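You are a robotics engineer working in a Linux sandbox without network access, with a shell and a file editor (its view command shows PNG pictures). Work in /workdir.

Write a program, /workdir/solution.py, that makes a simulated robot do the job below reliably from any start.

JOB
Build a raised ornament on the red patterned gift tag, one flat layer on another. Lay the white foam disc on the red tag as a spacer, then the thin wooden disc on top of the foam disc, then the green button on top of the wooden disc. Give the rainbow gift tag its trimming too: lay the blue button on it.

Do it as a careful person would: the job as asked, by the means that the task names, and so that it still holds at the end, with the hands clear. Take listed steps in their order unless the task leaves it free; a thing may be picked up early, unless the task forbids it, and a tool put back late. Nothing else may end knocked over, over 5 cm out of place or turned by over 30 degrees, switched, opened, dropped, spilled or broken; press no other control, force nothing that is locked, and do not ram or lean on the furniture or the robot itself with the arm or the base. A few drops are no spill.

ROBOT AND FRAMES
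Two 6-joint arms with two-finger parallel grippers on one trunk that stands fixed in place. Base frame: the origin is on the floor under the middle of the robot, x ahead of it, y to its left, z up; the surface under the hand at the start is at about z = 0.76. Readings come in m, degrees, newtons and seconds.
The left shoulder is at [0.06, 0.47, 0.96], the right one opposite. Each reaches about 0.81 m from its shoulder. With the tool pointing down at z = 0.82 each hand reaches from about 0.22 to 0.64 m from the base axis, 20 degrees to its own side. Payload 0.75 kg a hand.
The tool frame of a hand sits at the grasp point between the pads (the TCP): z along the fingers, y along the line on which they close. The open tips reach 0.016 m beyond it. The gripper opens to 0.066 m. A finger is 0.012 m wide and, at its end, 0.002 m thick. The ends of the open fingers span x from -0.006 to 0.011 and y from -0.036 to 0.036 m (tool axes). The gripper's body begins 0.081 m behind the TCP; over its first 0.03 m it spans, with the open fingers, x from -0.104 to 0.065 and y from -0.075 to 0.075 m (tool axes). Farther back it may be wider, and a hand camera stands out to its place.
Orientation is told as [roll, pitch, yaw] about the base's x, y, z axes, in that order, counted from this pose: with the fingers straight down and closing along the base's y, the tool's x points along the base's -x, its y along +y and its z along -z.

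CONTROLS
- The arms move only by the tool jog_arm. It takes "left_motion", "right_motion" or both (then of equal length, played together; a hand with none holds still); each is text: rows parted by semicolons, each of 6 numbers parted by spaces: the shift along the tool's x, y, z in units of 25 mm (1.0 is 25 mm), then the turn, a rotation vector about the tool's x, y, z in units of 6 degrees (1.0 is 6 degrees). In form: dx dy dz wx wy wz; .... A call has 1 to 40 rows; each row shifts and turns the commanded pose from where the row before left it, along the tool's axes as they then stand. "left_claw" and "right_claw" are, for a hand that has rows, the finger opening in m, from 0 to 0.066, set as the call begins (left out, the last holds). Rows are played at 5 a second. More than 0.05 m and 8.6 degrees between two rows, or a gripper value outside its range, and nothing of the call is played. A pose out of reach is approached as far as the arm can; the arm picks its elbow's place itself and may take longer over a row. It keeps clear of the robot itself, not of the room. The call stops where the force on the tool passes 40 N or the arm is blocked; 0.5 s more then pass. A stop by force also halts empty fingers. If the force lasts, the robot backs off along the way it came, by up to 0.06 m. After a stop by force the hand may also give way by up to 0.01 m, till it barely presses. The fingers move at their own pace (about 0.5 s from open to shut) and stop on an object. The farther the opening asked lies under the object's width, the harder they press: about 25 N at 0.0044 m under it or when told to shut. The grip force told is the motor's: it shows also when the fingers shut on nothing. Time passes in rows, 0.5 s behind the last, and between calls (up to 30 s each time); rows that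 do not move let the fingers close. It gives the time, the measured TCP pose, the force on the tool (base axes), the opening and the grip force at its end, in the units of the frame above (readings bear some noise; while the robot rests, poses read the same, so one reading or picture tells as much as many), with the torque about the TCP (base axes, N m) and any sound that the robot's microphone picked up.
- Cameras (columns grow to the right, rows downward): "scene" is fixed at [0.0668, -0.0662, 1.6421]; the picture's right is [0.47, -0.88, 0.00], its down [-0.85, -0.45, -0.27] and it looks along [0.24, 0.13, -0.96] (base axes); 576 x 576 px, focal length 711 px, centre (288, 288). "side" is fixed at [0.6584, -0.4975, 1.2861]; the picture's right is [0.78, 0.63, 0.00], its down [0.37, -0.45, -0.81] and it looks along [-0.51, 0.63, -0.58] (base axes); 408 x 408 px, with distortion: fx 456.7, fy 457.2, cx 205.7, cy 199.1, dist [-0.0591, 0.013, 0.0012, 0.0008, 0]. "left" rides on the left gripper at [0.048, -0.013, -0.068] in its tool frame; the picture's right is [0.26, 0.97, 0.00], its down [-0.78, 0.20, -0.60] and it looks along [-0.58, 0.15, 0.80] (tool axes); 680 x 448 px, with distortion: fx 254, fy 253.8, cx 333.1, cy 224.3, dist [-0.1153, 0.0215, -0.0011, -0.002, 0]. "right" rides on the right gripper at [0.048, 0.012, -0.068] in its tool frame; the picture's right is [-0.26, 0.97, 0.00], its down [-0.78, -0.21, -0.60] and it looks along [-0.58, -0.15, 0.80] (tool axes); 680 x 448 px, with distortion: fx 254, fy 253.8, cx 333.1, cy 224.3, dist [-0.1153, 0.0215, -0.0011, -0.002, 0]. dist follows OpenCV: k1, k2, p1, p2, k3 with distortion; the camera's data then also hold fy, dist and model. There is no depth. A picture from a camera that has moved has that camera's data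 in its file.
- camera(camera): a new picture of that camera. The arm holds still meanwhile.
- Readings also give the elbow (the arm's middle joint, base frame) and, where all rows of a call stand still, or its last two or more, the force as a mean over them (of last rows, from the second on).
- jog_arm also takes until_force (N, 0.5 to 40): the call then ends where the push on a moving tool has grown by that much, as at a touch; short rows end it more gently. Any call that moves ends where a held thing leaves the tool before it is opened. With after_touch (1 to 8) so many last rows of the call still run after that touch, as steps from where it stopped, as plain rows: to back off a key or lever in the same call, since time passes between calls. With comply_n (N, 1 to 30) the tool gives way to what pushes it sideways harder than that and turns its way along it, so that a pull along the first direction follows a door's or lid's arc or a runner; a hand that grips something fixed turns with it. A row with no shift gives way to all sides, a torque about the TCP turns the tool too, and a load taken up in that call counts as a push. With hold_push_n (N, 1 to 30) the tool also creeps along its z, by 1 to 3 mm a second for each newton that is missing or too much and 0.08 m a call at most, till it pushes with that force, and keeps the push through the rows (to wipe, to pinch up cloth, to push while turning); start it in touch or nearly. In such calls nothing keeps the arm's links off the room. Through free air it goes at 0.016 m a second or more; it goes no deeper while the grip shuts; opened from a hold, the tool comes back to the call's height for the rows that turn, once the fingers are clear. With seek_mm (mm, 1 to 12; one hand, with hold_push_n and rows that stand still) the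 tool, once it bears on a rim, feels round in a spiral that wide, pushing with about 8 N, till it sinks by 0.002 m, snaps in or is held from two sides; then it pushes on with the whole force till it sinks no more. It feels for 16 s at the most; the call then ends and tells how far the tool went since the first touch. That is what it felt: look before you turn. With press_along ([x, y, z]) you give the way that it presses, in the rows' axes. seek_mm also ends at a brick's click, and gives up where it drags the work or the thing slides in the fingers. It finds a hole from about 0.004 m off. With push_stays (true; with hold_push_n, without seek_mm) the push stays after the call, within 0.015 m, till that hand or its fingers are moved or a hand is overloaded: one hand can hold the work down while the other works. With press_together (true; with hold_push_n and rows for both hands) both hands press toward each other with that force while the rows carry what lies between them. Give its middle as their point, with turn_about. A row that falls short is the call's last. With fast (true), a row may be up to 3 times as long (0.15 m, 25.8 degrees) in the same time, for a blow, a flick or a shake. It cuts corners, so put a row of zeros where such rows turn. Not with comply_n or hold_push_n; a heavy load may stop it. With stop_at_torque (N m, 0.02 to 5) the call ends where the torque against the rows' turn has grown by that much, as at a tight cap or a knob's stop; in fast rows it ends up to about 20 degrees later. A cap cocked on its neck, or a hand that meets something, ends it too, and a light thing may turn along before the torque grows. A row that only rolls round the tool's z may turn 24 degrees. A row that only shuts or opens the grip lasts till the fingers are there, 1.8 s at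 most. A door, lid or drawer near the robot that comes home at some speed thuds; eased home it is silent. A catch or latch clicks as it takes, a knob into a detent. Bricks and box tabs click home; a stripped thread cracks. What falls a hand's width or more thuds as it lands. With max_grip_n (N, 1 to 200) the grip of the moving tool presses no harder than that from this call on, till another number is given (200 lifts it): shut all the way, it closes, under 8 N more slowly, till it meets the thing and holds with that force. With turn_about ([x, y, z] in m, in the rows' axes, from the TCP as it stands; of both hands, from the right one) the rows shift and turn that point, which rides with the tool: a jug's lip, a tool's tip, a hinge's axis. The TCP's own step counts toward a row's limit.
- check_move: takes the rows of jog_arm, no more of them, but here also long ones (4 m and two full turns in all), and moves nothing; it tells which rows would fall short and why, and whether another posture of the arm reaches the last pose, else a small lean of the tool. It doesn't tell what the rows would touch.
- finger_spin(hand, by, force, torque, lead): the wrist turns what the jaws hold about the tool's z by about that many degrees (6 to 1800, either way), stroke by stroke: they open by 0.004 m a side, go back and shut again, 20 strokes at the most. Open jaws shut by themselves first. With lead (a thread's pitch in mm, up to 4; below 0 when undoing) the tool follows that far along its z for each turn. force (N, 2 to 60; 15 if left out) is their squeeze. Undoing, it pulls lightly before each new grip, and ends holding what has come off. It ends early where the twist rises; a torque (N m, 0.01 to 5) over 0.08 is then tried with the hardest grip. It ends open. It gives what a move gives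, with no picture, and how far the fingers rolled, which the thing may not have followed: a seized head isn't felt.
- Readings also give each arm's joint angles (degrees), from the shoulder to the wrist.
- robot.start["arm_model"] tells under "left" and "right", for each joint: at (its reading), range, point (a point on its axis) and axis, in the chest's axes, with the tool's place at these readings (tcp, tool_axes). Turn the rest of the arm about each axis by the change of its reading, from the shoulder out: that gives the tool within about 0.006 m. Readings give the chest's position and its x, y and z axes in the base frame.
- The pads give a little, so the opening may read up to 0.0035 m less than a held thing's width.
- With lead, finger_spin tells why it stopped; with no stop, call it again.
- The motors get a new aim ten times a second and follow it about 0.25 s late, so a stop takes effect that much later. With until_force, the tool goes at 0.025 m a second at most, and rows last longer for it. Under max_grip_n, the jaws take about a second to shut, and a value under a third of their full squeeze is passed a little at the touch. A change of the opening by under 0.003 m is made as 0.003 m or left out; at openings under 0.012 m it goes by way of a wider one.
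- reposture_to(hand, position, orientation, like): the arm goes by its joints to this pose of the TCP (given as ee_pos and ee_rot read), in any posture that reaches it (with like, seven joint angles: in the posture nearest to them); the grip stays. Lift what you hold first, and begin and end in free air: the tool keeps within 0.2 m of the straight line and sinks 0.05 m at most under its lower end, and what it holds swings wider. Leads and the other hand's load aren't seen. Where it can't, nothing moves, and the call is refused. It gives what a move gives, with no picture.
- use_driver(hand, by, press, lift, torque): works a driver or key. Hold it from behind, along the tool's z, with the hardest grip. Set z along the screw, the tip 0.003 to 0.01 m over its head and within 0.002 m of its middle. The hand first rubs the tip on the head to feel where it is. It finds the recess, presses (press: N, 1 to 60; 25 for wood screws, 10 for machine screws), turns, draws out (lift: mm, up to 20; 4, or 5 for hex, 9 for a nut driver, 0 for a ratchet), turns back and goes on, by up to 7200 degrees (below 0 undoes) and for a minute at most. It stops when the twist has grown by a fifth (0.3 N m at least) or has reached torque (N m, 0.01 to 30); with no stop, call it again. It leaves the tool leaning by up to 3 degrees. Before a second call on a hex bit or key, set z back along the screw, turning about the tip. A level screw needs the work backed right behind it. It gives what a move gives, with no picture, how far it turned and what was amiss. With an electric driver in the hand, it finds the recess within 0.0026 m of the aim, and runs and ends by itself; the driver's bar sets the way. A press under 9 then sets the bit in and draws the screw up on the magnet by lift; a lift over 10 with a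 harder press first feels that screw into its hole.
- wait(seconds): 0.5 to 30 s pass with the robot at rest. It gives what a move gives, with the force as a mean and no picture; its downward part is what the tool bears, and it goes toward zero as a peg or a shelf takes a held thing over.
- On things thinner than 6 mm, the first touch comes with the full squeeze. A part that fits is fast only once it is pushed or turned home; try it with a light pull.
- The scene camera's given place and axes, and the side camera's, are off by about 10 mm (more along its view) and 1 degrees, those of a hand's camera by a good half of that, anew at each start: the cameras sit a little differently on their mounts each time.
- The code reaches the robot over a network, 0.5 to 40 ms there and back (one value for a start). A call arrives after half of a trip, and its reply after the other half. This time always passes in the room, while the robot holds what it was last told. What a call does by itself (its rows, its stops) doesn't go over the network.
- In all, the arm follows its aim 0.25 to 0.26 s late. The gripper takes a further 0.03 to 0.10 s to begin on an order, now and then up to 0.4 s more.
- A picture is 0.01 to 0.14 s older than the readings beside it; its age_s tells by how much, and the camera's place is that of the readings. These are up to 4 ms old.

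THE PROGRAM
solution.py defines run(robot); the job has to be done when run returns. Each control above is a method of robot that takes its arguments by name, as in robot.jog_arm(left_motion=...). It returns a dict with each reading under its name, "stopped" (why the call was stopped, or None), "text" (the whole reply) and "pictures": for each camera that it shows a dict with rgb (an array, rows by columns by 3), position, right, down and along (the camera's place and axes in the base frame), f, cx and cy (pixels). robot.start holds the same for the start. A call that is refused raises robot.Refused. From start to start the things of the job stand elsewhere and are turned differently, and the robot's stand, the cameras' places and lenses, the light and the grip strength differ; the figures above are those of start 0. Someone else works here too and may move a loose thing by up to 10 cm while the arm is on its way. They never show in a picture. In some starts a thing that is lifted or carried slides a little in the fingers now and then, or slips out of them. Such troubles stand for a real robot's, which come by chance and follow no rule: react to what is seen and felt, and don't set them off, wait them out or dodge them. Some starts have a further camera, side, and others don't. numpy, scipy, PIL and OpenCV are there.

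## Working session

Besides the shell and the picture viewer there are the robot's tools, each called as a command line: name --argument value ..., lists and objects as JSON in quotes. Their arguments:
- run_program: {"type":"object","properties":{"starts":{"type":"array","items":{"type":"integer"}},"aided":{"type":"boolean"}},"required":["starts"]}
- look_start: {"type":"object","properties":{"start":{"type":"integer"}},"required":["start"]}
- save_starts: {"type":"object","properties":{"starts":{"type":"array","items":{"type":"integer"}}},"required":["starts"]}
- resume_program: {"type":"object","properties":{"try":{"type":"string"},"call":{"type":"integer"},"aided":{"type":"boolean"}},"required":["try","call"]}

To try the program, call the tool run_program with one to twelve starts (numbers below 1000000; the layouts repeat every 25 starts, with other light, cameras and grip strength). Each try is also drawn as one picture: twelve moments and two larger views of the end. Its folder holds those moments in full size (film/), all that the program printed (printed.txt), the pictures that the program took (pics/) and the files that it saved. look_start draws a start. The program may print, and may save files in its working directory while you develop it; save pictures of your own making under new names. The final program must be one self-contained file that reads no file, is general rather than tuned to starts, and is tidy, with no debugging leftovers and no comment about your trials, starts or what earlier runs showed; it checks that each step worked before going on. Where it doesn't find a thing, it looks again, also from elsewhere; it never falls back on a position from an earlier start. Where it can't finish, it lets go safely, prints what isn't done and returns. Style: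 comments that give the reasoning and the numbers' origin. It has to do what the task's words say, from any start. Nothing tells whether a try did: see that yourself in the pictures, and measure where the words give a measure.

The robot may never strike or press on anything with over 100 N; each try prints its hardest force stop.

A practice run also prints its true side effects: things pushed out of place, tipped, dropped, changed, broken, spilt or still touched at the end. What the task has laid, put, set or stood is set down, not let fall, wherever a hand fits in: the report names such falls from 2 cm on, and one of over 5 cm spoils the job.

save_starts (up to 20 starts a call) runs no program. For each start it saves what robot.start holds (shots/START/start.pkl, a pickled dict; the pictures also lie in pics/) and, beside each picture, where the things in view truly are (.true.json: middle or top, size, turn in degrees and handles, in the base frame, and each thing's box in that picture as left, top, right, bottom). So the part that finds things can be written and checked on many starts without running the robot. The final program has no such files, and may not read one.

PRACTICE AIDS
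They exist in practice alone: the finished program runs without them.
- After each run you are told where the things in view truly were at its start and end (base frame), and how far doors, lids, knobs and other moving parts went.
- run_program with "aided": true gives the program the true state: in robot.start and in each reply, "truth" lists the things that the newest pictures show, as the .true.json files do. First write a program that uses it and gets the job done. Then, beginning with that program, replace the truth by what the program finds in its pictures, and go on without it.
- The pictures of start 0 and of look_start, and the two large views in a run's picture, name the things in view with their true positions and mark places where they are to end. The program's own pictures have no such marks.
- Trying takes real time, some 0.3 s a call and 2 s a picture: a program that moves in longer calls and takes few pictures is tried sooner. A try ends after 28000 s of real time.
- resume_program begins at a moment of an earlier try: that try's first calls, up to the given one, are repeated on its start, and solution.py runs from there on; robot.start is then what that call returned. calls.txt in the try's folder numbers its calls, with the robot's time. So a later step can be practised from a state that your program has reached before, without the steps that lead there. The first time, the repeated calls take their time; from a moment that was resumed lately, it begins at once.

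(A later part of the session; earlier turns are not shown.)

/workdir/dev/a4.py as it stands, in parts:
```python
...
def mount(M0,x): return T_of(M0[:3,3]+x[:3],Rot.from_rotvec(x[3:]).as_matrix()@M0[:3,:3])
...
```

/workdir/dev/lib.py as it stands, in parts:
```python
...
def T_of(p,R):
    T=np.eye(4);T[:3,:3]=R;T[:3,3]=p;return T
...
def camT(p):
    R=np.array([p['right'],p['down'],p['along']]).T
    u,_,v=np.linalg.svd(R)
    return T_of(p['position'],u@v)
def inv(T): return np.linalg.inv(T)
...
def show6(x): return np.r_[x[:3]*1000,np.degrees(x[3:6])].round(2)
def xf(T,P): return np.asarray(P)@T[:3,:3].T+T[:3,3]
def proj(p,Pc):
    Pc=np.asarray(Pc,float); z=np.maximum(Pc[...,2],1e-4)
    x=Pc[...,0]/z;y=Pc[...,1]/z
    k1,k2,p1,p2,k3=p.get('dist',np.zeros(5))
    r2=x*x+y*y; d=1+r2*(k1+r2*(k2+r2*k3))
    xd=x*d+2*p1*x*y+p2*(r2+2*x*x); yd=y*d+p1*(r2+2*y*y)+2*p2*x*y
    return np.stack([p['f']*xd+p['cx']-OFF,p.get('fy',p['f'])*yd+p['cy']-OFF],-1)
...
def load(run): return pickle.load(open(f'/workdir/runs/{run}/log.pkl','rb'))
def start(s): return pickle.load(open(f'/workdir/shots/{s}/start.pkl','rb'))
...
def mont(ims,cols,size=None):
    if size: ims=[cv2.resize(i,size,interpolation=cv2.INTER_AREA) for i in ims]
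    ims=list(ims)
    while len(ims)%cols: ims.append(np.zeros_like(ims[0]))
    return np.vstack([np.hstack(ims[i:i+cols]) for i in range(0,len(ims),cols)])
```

```bash
cd /workdir; cat $(ls -d runs/*|tail -1)/printed.txt | cut -c1-420
```

```text
move 2.4 [ 329.9 -218.7  829.1] [0.0, 0.3, 50.1] c-r [-0.18 -0.38  0.4   0.05 -0.31 -0.11] F [8.2, 8.5, -0.9] None
wait 3.4 [ 330.  -219.4  828.5] [0.0, 0.3, 50.2] c-r [-0.09 -0.4   0.28  0.05 -0.17  0.08] F [7.5, 7.6, -0.9] None
wait 4.4 [ 329.9 -219.5  828.4] [0.0, 0.3, 50.2] c-r [-0.09 -0.39  0.24  0.05 -0.14  0.08] F [6.7, 7.2, -1.5] None
wait 6.0 [ 329.7 -219.7  828.4] [0.0, 0.3, 50.2] c-r [-0.09 -0.35  0.17  0.05 -0.12  0.08] F [5.7, 6.8, -2.0] None
wait 8.5 [ 329.6 -219.9  828.3] [0.0, 0.3, 50.2] c-r [-0.07 -0.34  0.12  0.05 -0.08  0.09] F [5.3, 5.5, -1.7] None
wait 13.1 [ 329.2 -220.4  828.4] [0.0, 0.3, 50.1] c-r [-0.06 -0.23 -0.03  0.05 -0.04  0.01] F [3.7, 4.1, -1.8] None
wait 21.6 [ 329.2 -220.6  828.7] [0.0, 0.2, 50.1] c-r [-0.03 -0.12 -0.13  0.03  0.06  0.05] F [2.3, 3.4, -1.7] None
wait 38.1 [ 329.6 -220.3  829.6] [0.0, 0.1, 50.1] c-r [-0.01 -0.03 -0.05  0.02 -0.02  0.07] F [1.4, 1.9, -1.4] None
move 39.1 [ 326.8 -222.9  860.6] [0.2, 1.2, 50.1] c-r [ 0.02 -1.04 -0.65 -0.06  0.47  0.15] F [-2.0, -1.3, -9.1] None
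wait 40.1 [ 327.  -222.7  861.7] [0.1, 1.2, 50.1] c-r [-0.04 -0.95 -0.52  0.06  0.27  0.02] F [-0.9, -0.9, -9.6] None
wait 41.1 [ 327.3 -222.5  862.1] [0.1, 1.1, 50.1] c-r [-0.02 -0.91 -0.5   0.05  0.3   0.05] F [-0.3, -0.9, -8.8] None
wait 42.7 [ 327.6 -222.3  862.5] [0.1, 1.0, 50.1] c-r [-0.01 -0.86 -0.47  0.03  0.32  0.07] F [0.0, 1.2, -7.9] None
wait 45.2 [ 327.9 -221.8  863.4] [0.1, 0.9, 50.1] c-r [-0.02 -0.79 -0.36  0.02  0.24  0.06] F [2.1, 2.0, -6.4] None
wait 49.8 [ 328.5 -221.5  864.1] [0.1, 0.7, 50.1] c-r [ 0.02 -0.71 -0.32 -0.01  0.32  0.12] F [2.8, 2.4, -5.2] None
wait 58.3 [ 328.9 -220.7  865.8] [0.1, 0.5, 50.1] c-r [-0.02 -0.54 -0.17 -0.04  0.2   0.11] F [2.5, 1.6, -4.4] None
wait 74.8 [ 329.2 -220.4  867.5] [0.0, 0.3, 50.1] c-r [-0.06 -0.3  -0.13  0.05  0.14  0.01] F [2.8, 1.9, -3.1] None
move 76.2 [ 333.5 -216.2  798.3] [-0.1, -1.1, 50.1] c-r [-0.04  1.02  0.49 -0.06 -0.4   0.1 ] F [4.0, 2.3, 5.9] None
dn0.787 76.9 [ 333.5 -216.1  794.1] [-0.1, -0.9, 50.1] c-r [-0.07  0.76  0.63 -0.02 -0.48  0.05] F [0.8, 1.4, 5.6] None
dn0.784 77.7 [ 333.8 -215.9  791.4] [-0.1, -1.0, 50.1] c-r [-0.05  0.81  0.62 -0.04 -0.43  0.08] F [2.6, 2.1, 5.4] None
dn0.781 78.4 [ 333.9 -216.   788.3] [-0.1, -1.1, 50.1] c-r [-0.02  0.85  0.53 -0.06 -0.27  0.12] F [2.4, 2.4, 6.0] None
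dn0.778 79.1 [ 333.5 -216.3  784.9] [-0.1, -0.9, 50.1] c-r [-0.04  0.78  0.55 -0.02 -0.43  0.07] F [-0.3, 0.5, 5.6] None
dn0.775 79.9 [ 333.6 -215.8  782. ] [-0.1, -1.0, 50.1] c-r [-0.08  0.79  0.56 -0.04 -0.35  0.05] F [1.7, 1.8, 5.2] None
dn0.772 80.6 [ 334.  -216.   779.2] [-0.1, -1.0, 50.1] c-r [-0.02  0.81  0.58 -0.04 -0.39  0.11] F [1.0, 1.3, 5.6] None
dn0.769 81.3 [ 334.  -215.8  776.8] [-0.1, -1.0, 50.1] c-r [-0.04  0.9   0.61 -0.04 -0.5   0.09] F [0.4, 0.9, 9.6] None
dn0.766 82.1 [ 334.1 -215.7  776.7] [-0.1, -1.0, 50.2] c-r [-0.04  1.32  0.66 -0.05 -0.97  0.19] F [1.6, 1.2, 18.3] None
dn0.763 82.8 [ 334.2 -215.7  776.6] [-0.1, -1.1, 50.4] c-r [-0.02  1.8   0.6  -0.07 -1.3   0.43] F [0.4, -0.1, 25.5] None
dn0.760 83.6 [ 334.3 -215.7  776.5] [-0.1, -1.2, 50.5] c-r [-0.    2.29  0.53 -0.1  -1.62  0.57] F [-1.7, -1.6, 31.3] None
dn0.757 84.3 [ 334.4 -215.7  776.5] [-0.1, -1.2, 50.6] c-r [ 0.01  2.75  0.55 -0.1  -2.09  0.69] F [-3.1, -4.0, 38.7] None
dn0.754 85.1 [ 334.2 -215.6  776.7] [0.0, -1.2, 50.9] c-r [ 0.03  3.25  0.53 -0.27 -2.6   1.15] F [1.9, 1.0, 4.9] stopped in row 1 (right hand): the force on the tool passed its limit at 50 N (the readings are from after the stop); the commanded pose is now the measured one
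dn0.751 85.9 [ 334.2 -215.6  776.8] [0.0, -1.2, 50.9] c-r [ 0.03  3.74  0.52 -0.27 -3.07  1.15] F [1.0, 1.2, 9.0] None
move 87.0 [ 328.3 -221.   831.8] [0.2, 0.1, 50.8] c-r [ 0.03  1.75  0.15 -0.24 -2.03  1.  ] F [-2.3, -2.0, -9.8] None
until 90.9 [ 336.7 -213.4  776.7] [0.0, -2.1, 50.9] c-r [ 0.11  5.44  0.47 -0.49 -3.83  1.4 ] F [1.4, 1.4, 3.1] stopped in row 4 (right hand): the force on the tool changed by as much as was asked; the commanded pose now lies on the row's line, as far along as the tool got
t: 90.9

ition: [-0.0, -0.0001, 0.9599]
chest axes: [[1.0, 0.0, 0.0001], [0.0, 1.0, 0.0], [-0.0001, 0.0, 1.0]]
stops so far: 1, the hardest at 50 N
stopped in row 4 (right hand): the force on the tool changed by as much as was asked; the commanded pose now lies on the row's line, as far along as the tool got
zero 91.6 [ 336.6 -213.4  776.7] [0.1, -2.1, 50.9] c-r [ 0.16  5.45  0.46 -0.66 -3.85  1.57] F [0.8, 1.4, 2.6] None
up60 92.8 [ 330.5 -219.1  825.8] [0.3, -0.6, 50.9] c-r [ 0.16  3.64  0.65 -0.52 -3.74  1.42] F [-1.9, -1.7, -8.1] None
repost 93.5 [ 326.7 -224.3  827.8] [0.2, 1.6, 50.0] c-r [ 0.14 -1.59 -0.51  0.01  0.5   0.13] F [0.9, -0.6, -6.4] None
zero 94.3 [ 326.4 -224.5  828. ] [0.2, 1.8, 49.9] c-r [ 0.12 -1.62 -0.43  0.04  0.24 -0.01] F [1.1, -0.2, -6.3] None
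up 95.2 [ 325.4 -225.2  862.9] [0.3, 2.5, 49.8] c-r [ 0.1  -2.16 -0.78  0.01  0.42 -0.11] F [-1.4, -2.3, -9.1] None
dn 96.2 [ 330.5 -220.   840.6] [0.0, 0.2, 49.8] c-r [ 0.04 -0.08  0.28  0.03 -0.4  -0.18] F [2.7, 2.3, 6.5] None
right hand would fall short: row 2 (row 2: joint 2 at its end (1 is at the shoulder); short by 0.166 m and 0.0 degrees; no clear posture reaches the last pose from here)
{'stopped': None, 'text': "right hand would fall short: row 2 (row 2: the arm would meet the robot's body; short by 0.064 m and 0.0 degrees; no clear posture reaches the last pose from here)", 'right hand would fall short': "row 2 (row 2: the arm would meet the robot's body; short by 0.064 m and 0.0 degrees; no clear posture reaches the last pose from here)", 'pictures': {}}
```

```bash
cd /workdir/dev; cat > c1.py <<'E'
from lib import *
names=["spare dauber foam","wooden disc","green button","blue button","rainbow gift tag"]
rows=[]
for n in names:
  for cams in(['scene'],['left','right']):
    ims=[]
    for s in range(40):
        st=start(s);ok=False
        for c in cams:
            for t in json.load(open(f'/workdir/shots/{s}/pics/000_{c}.true.json'))['things']:
                if t['name']==n and 'box' in t and not ok:
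                    b=t['box'];cx,cy=(b[0]+b[2])/2,(b[1]+b[3])/2; w=int(max(b[2]-b[0],b[3]-b[1])*(.9 if 'tag' not in n else .6))+1
                    im=cv2.getRectSubPix(st['pictures'][c]['rgb'],(2*w,2*w),(cx,cy))
                    ims.append(cv2.resize(im,(90,90),interpolation=cv2.INTER_CUBIC)[:,:,::-1]);ok=True
    ims=(ims+[np.zeros((90,90,3),np.uint8)]*40)[:40 if n=='wooden disc' else 20]
    rows.append(mont(ims,20))
cv2.imwrite('h0.png',np.vstack(rows))
E
python c1.py
```

```text
(no output)
```

View /workdir/dev/h0.png

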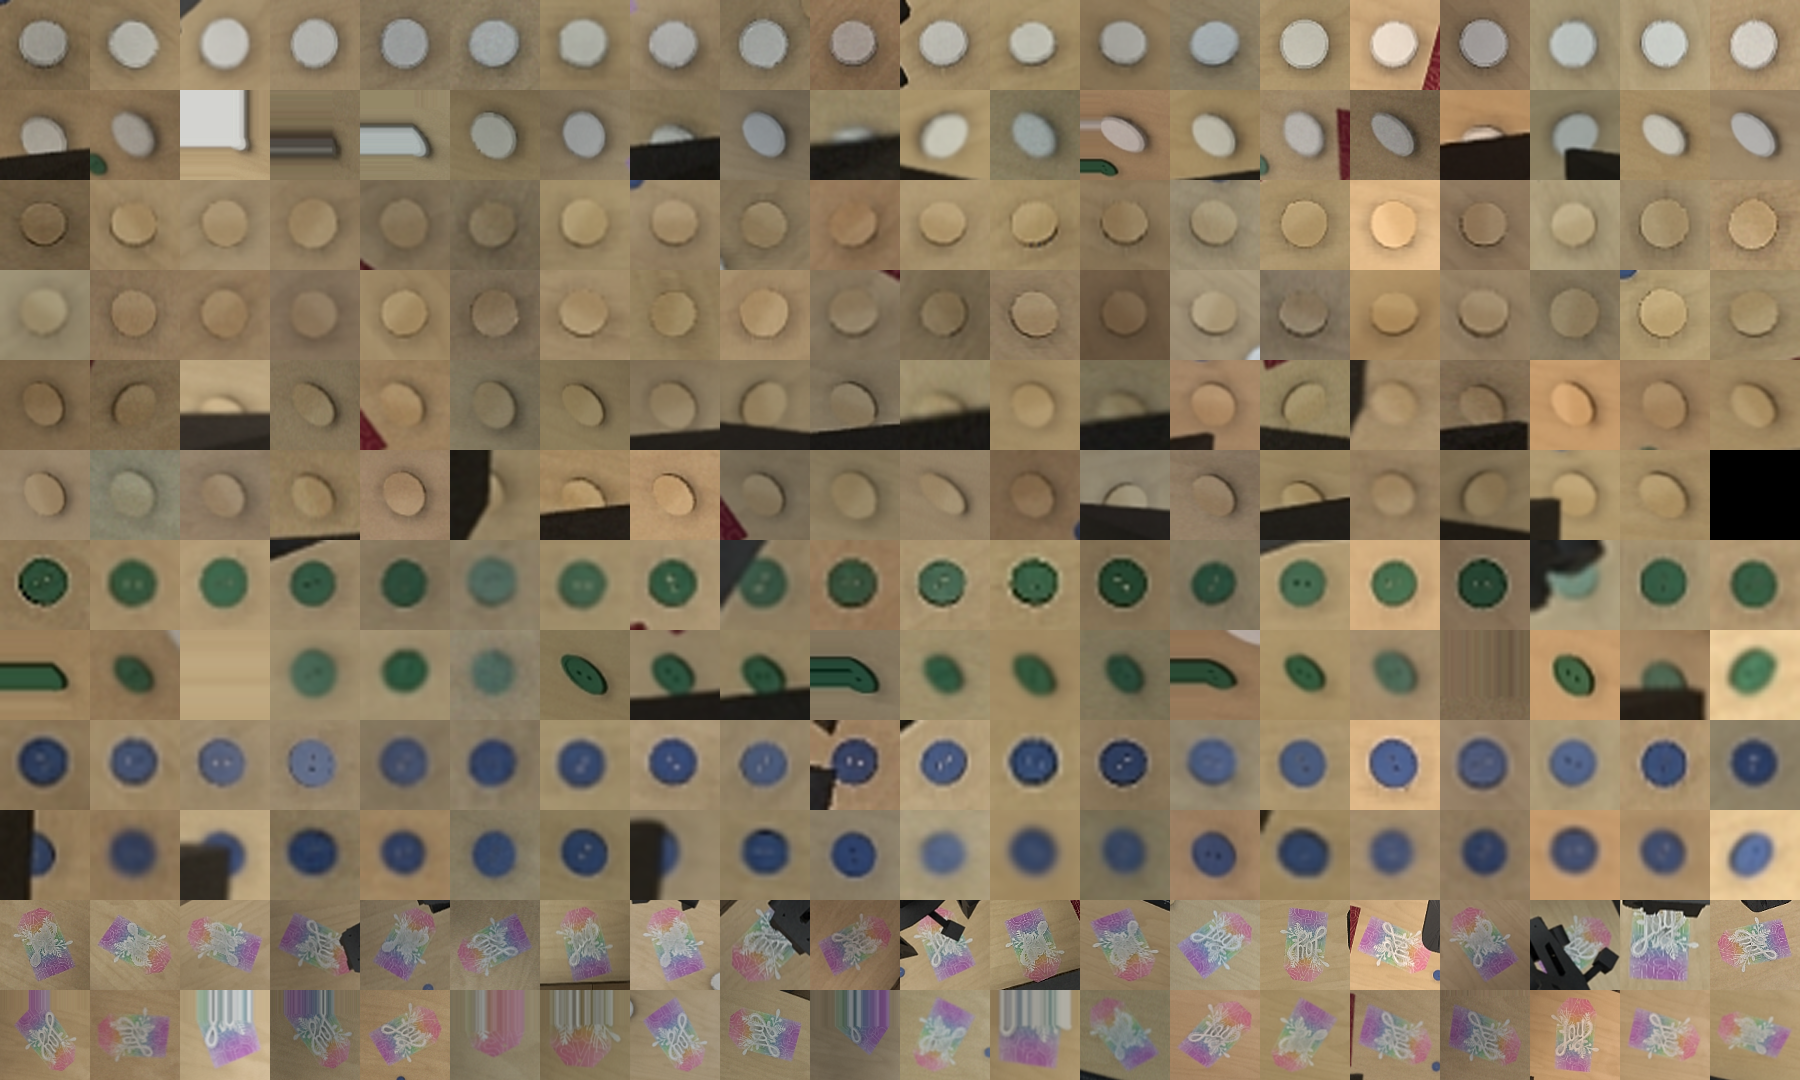

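```bash
cd /workdir/dev; cat > c2.py <<'E'
from lib import *
def colour(p):
    rgb=p['rgb'].astype(np.float32)+12
    lg=np.log(rgb);c=np.dstack([np.log(rgb.mean(2)),lg[...,0]-lg[...,1],lg[...,1]-lg[...,2]])
    s=cv2.blur(c,(5,5))[::4,::4].reshape(-1,3)
    w=(s[:,0]>np.percentile(s[:,0],95)-.6)&(s[:,1]>-.1)&(s[:,1]<.5)&(s[:,2]>.02)&(s[:,2]<.7)
    t=np.median(s[w],0)
    return c-t,t
names=["spare dauber foam","wooden disc","green button","blue button","red gift tag"]
S={n:[] for n in names+['table']}
tags={"red gift tag":[],"rainbow gift tag":[]}
for s in range(40):
    st=start(s)
    for cam in('scene','left','right'):
        p=st['pictures'][cam];c,t=colour(p);S['table'].append(t)
        TT=json.load(open(f'/workdir/shots/{s}/pics/000_{cam}.true.json'))['things']
        for t in TT:
            if t['name'] in names and 'box' in t:
                b=t['box'];cx,cy=(b[0]+b[2])/2-.5,(b[1]+b[3])/2-.5
                if min(b[:2])<2 or b[2]>c.shape[1]-2 or b[3]>c.shape[0]-2: continue
                w=max(2,int(min(b[2]-b[0],b[3]-b[1])*.25))
                q=c[int(cy)-w:int(cy)+w+1,int(cx)-w:int(cx)+w+1].reshape(-1,3)
                m=np.median(q,0)
                if np.percentile(q[:,0],20)>-1.05: S[t['name']].append(m)
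        if cam=='scene':
            tr=[t for t in TT if t['name'] in names[:4] and 'box' in t]
            P=np.array([t['centre'] for t in tr]);uv=np.array([[(t['box'][0]+t['box'][2])/2,(t['box'][1]+t['box'][3])/2] for t in tr])-.5
            T0=camT(p);mount=lambda x:T_of(T0[:3,3]+x[:3],Rot.from_rotvec(x[3:]).as_matrix()@T0[:3,:3])
            r=least_squares(lambda x:np.r_[(proj(p,xf(inv(mount(x)),P))-uv).ravel()/.5,x/np.r_[[.01]*3,[.017]*3]],np.zeros(6))
            S.setdefault('scene err',[]).append(show6(r.x))
            for t in TT:
                if t['name'] in tags:
                    gx,gy=np.meshgrid(np.arange(-.05,.0501,.0005),np.arange(-.075,.0751,.0005))
                    Q=np.stack([gx,gy,0*gx],-1)@Rot.from_euler('z',t['yaw'],degrees=True).as_matrix().T+t['centre']
                    u=proj(p,xf(inv(mount(r.x)),Q)).astype(np.float32)
                    tags[t['name']].append(cv2.remap(c,u[...,0],u[...,1],cv2.INTER_LINEAR))
for n,v in S.items(): print(n,len(v),*np.percentile(v,[0,5,50,95,100],axis=0).round(2),sep=' ')
out=[]
for n,v in tags.items():
    m=np.median(v,0); 
    if 'rain' in n: print(m[10:-10:20,40:170:30].round(2).reshape(-1,15))
    G=np.exp(m[...,0])*130; im=np.dstack([G/np.exp(m[...,2]+.3),G,G*np.exp(m[...,1]+.18)])
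    im=cv2.resize(np.clip(im,0,255).astype(np.uint8),None,fx=2.5,fy=2.5)
    for k in range(0,760,50): im[k,::4]=0
    for k in range(0,501,50): im[::4,k]=0
    out.append(im)
cv2.imwrite('h0.png',np.hstack(out))
E
sed -i 's/range(0,760,50)/range(25,750,50)/' c2.py; python c2.py
```

```text
spare dauber foam 105 [ 0.01 -0.14 -0.26] [ 0.17 -0.13 -0.22] [ 0.27 -0.12 -0.21] [ 0.34 -0.11 -0.2 ] [ 0.37 -0.1  -0.18]
wooden disc 107 [-0.2  -0.01 -0.01] [-0.13  0.01  0.01] [0.01 0.02 0.03] [0.08 0.03 0.05] [0.13 0.04 0.07]
green button 102 [-0.76 -0.63 -0.13] [-0.73 -0.61 -0.1 ] [-0.59 -0.54  0.03] [-0.2  -0.31  0.06] [-0.12 -0.25  0.09]
blue button 108 [-0.69 -0.43 -0.65] [-0.54 -0.39 -0.63] [-0.44 -0.32 -0.57] [-0.22 -0.22 -0.45] [-0.05 -0.2  -0.4 ]
red gift tag 53 [-0.96  0.61 -0.42] [-0.95  0.63 -0.4 ] [-0.82  0.69 -0.36] [-0.67  0.79 -0.31] [-0.57  0.85 -0.31]
table 120 [4.46 0.02 0.16] [4.75 0.08 0.19] [4.93 0.13 0.24] [5.07 0.17 0.29] [5.3  0.22 0.32]
scene err 40 [-10.85 -14.13 -29.31  -1.45  -1.11  -1.  ] [ -7.99  -7.96 -17.57  -1.08  -0.73  -0.95] [-0.63 -1.33 -3.3  -0.18  0.17 -0.02] [ 8.13  6.21 12.11  0.49  0.84  0.95] [12.08  7.92 30.61  1.18  1.43  1.47]
[[-0.01 -0.   -0.   -0.02 -0.01 -0.01 -0.02 -0.   -0.01 -0.04 -0.   -0.   -0.05 -0.   -0.01]
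 [-0.01 -0.   -0.   -0.03 -0.   -0.   -0.01 -0.   -0.01 -0.02 -0.   -0.   -0.01 -0.   -0.  ]
 [ 0.04 -0.01 -0.23 -0.06  0.12 -0.49 -0.09  0.23 -0.58 -0.09  0.24 -0.58  0.04  0.01 -0.21]
 [ 0.05 -0.02 -0.25  0.03  0.05 -0.45 -0.1   0.16 -0.55 -0.06  0.14 -0.52  0.02 -0.   -0.2 ]
 [ 0.   -0.06 -0.22 -0.05 -0.06 -0.42 -0.1  -0.02 -0.49  0.24 -0.1  -0.28  0.03 -0.03 -0.16]
 [-0.05 -0.1  -0.19  0.14 -0.13 -0.24  0.03 -0.17 -0.28  0.1  -0.16 -0.24 -0.01 -0.07 -0.12]
 [ 0.05 -0.14 -0.17  0.17 -0.13 -0.22  0.14 -0.14 -0.22 -0.13 -0.27 -0.18 -0.   -0.08 -0.08]
 [ 0.04 -0.16 -0.07  0.07 -0.14 -0.2   0.12 -0.13 -0.21  0.07 -0.18 -0.16  0.02 -0.07 -0.03]
 [ 0.08 -0.1  -0.05  0.13 -0.12 -0.2   0.05 -0.12 -0.19 -0.12 -0.13 -0.09 -0.01 -0.04 -0.  ]
 [ 0.07 -0.08 -0.11  0.19 -0.1  -0.19  0.14 -0.06 -0.14  0.03 -0.08 -0.14 -0.01 -0.02 -0.01]
 [ 0.09 -0.   -0.13  0.09  0.   -0.17 -0.08  0.16 -0.08  0.17 -0.07 -0.18  0.   -0.   -0.02]
 [ 0.    0.01 -0.06  0.03  0.18 -0.28 -0.02  0.23 -0.29 -0.    0.23 -0.29  0.01  0.   -0.01]
 [-0.01 -0.01 -0.01  0.02  0.2  -0.32  0.04  0.16 -0.27 -0.04  0.24 -0.29  0.    0.   -0.  ]
 [-0.01 -0.   -0.   -0.   -0.01 -0.01 -0.01 -0.   -0.01 -0.01 -0.   -0.   -0.   -0.   -0.  ]
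 [-0.02 -0.   -0.01 -0.   -0.   -0.    0.   -0.   -0.01 -0.01 -0.   -0.   -0.01 -0.   -0.  ]]
```

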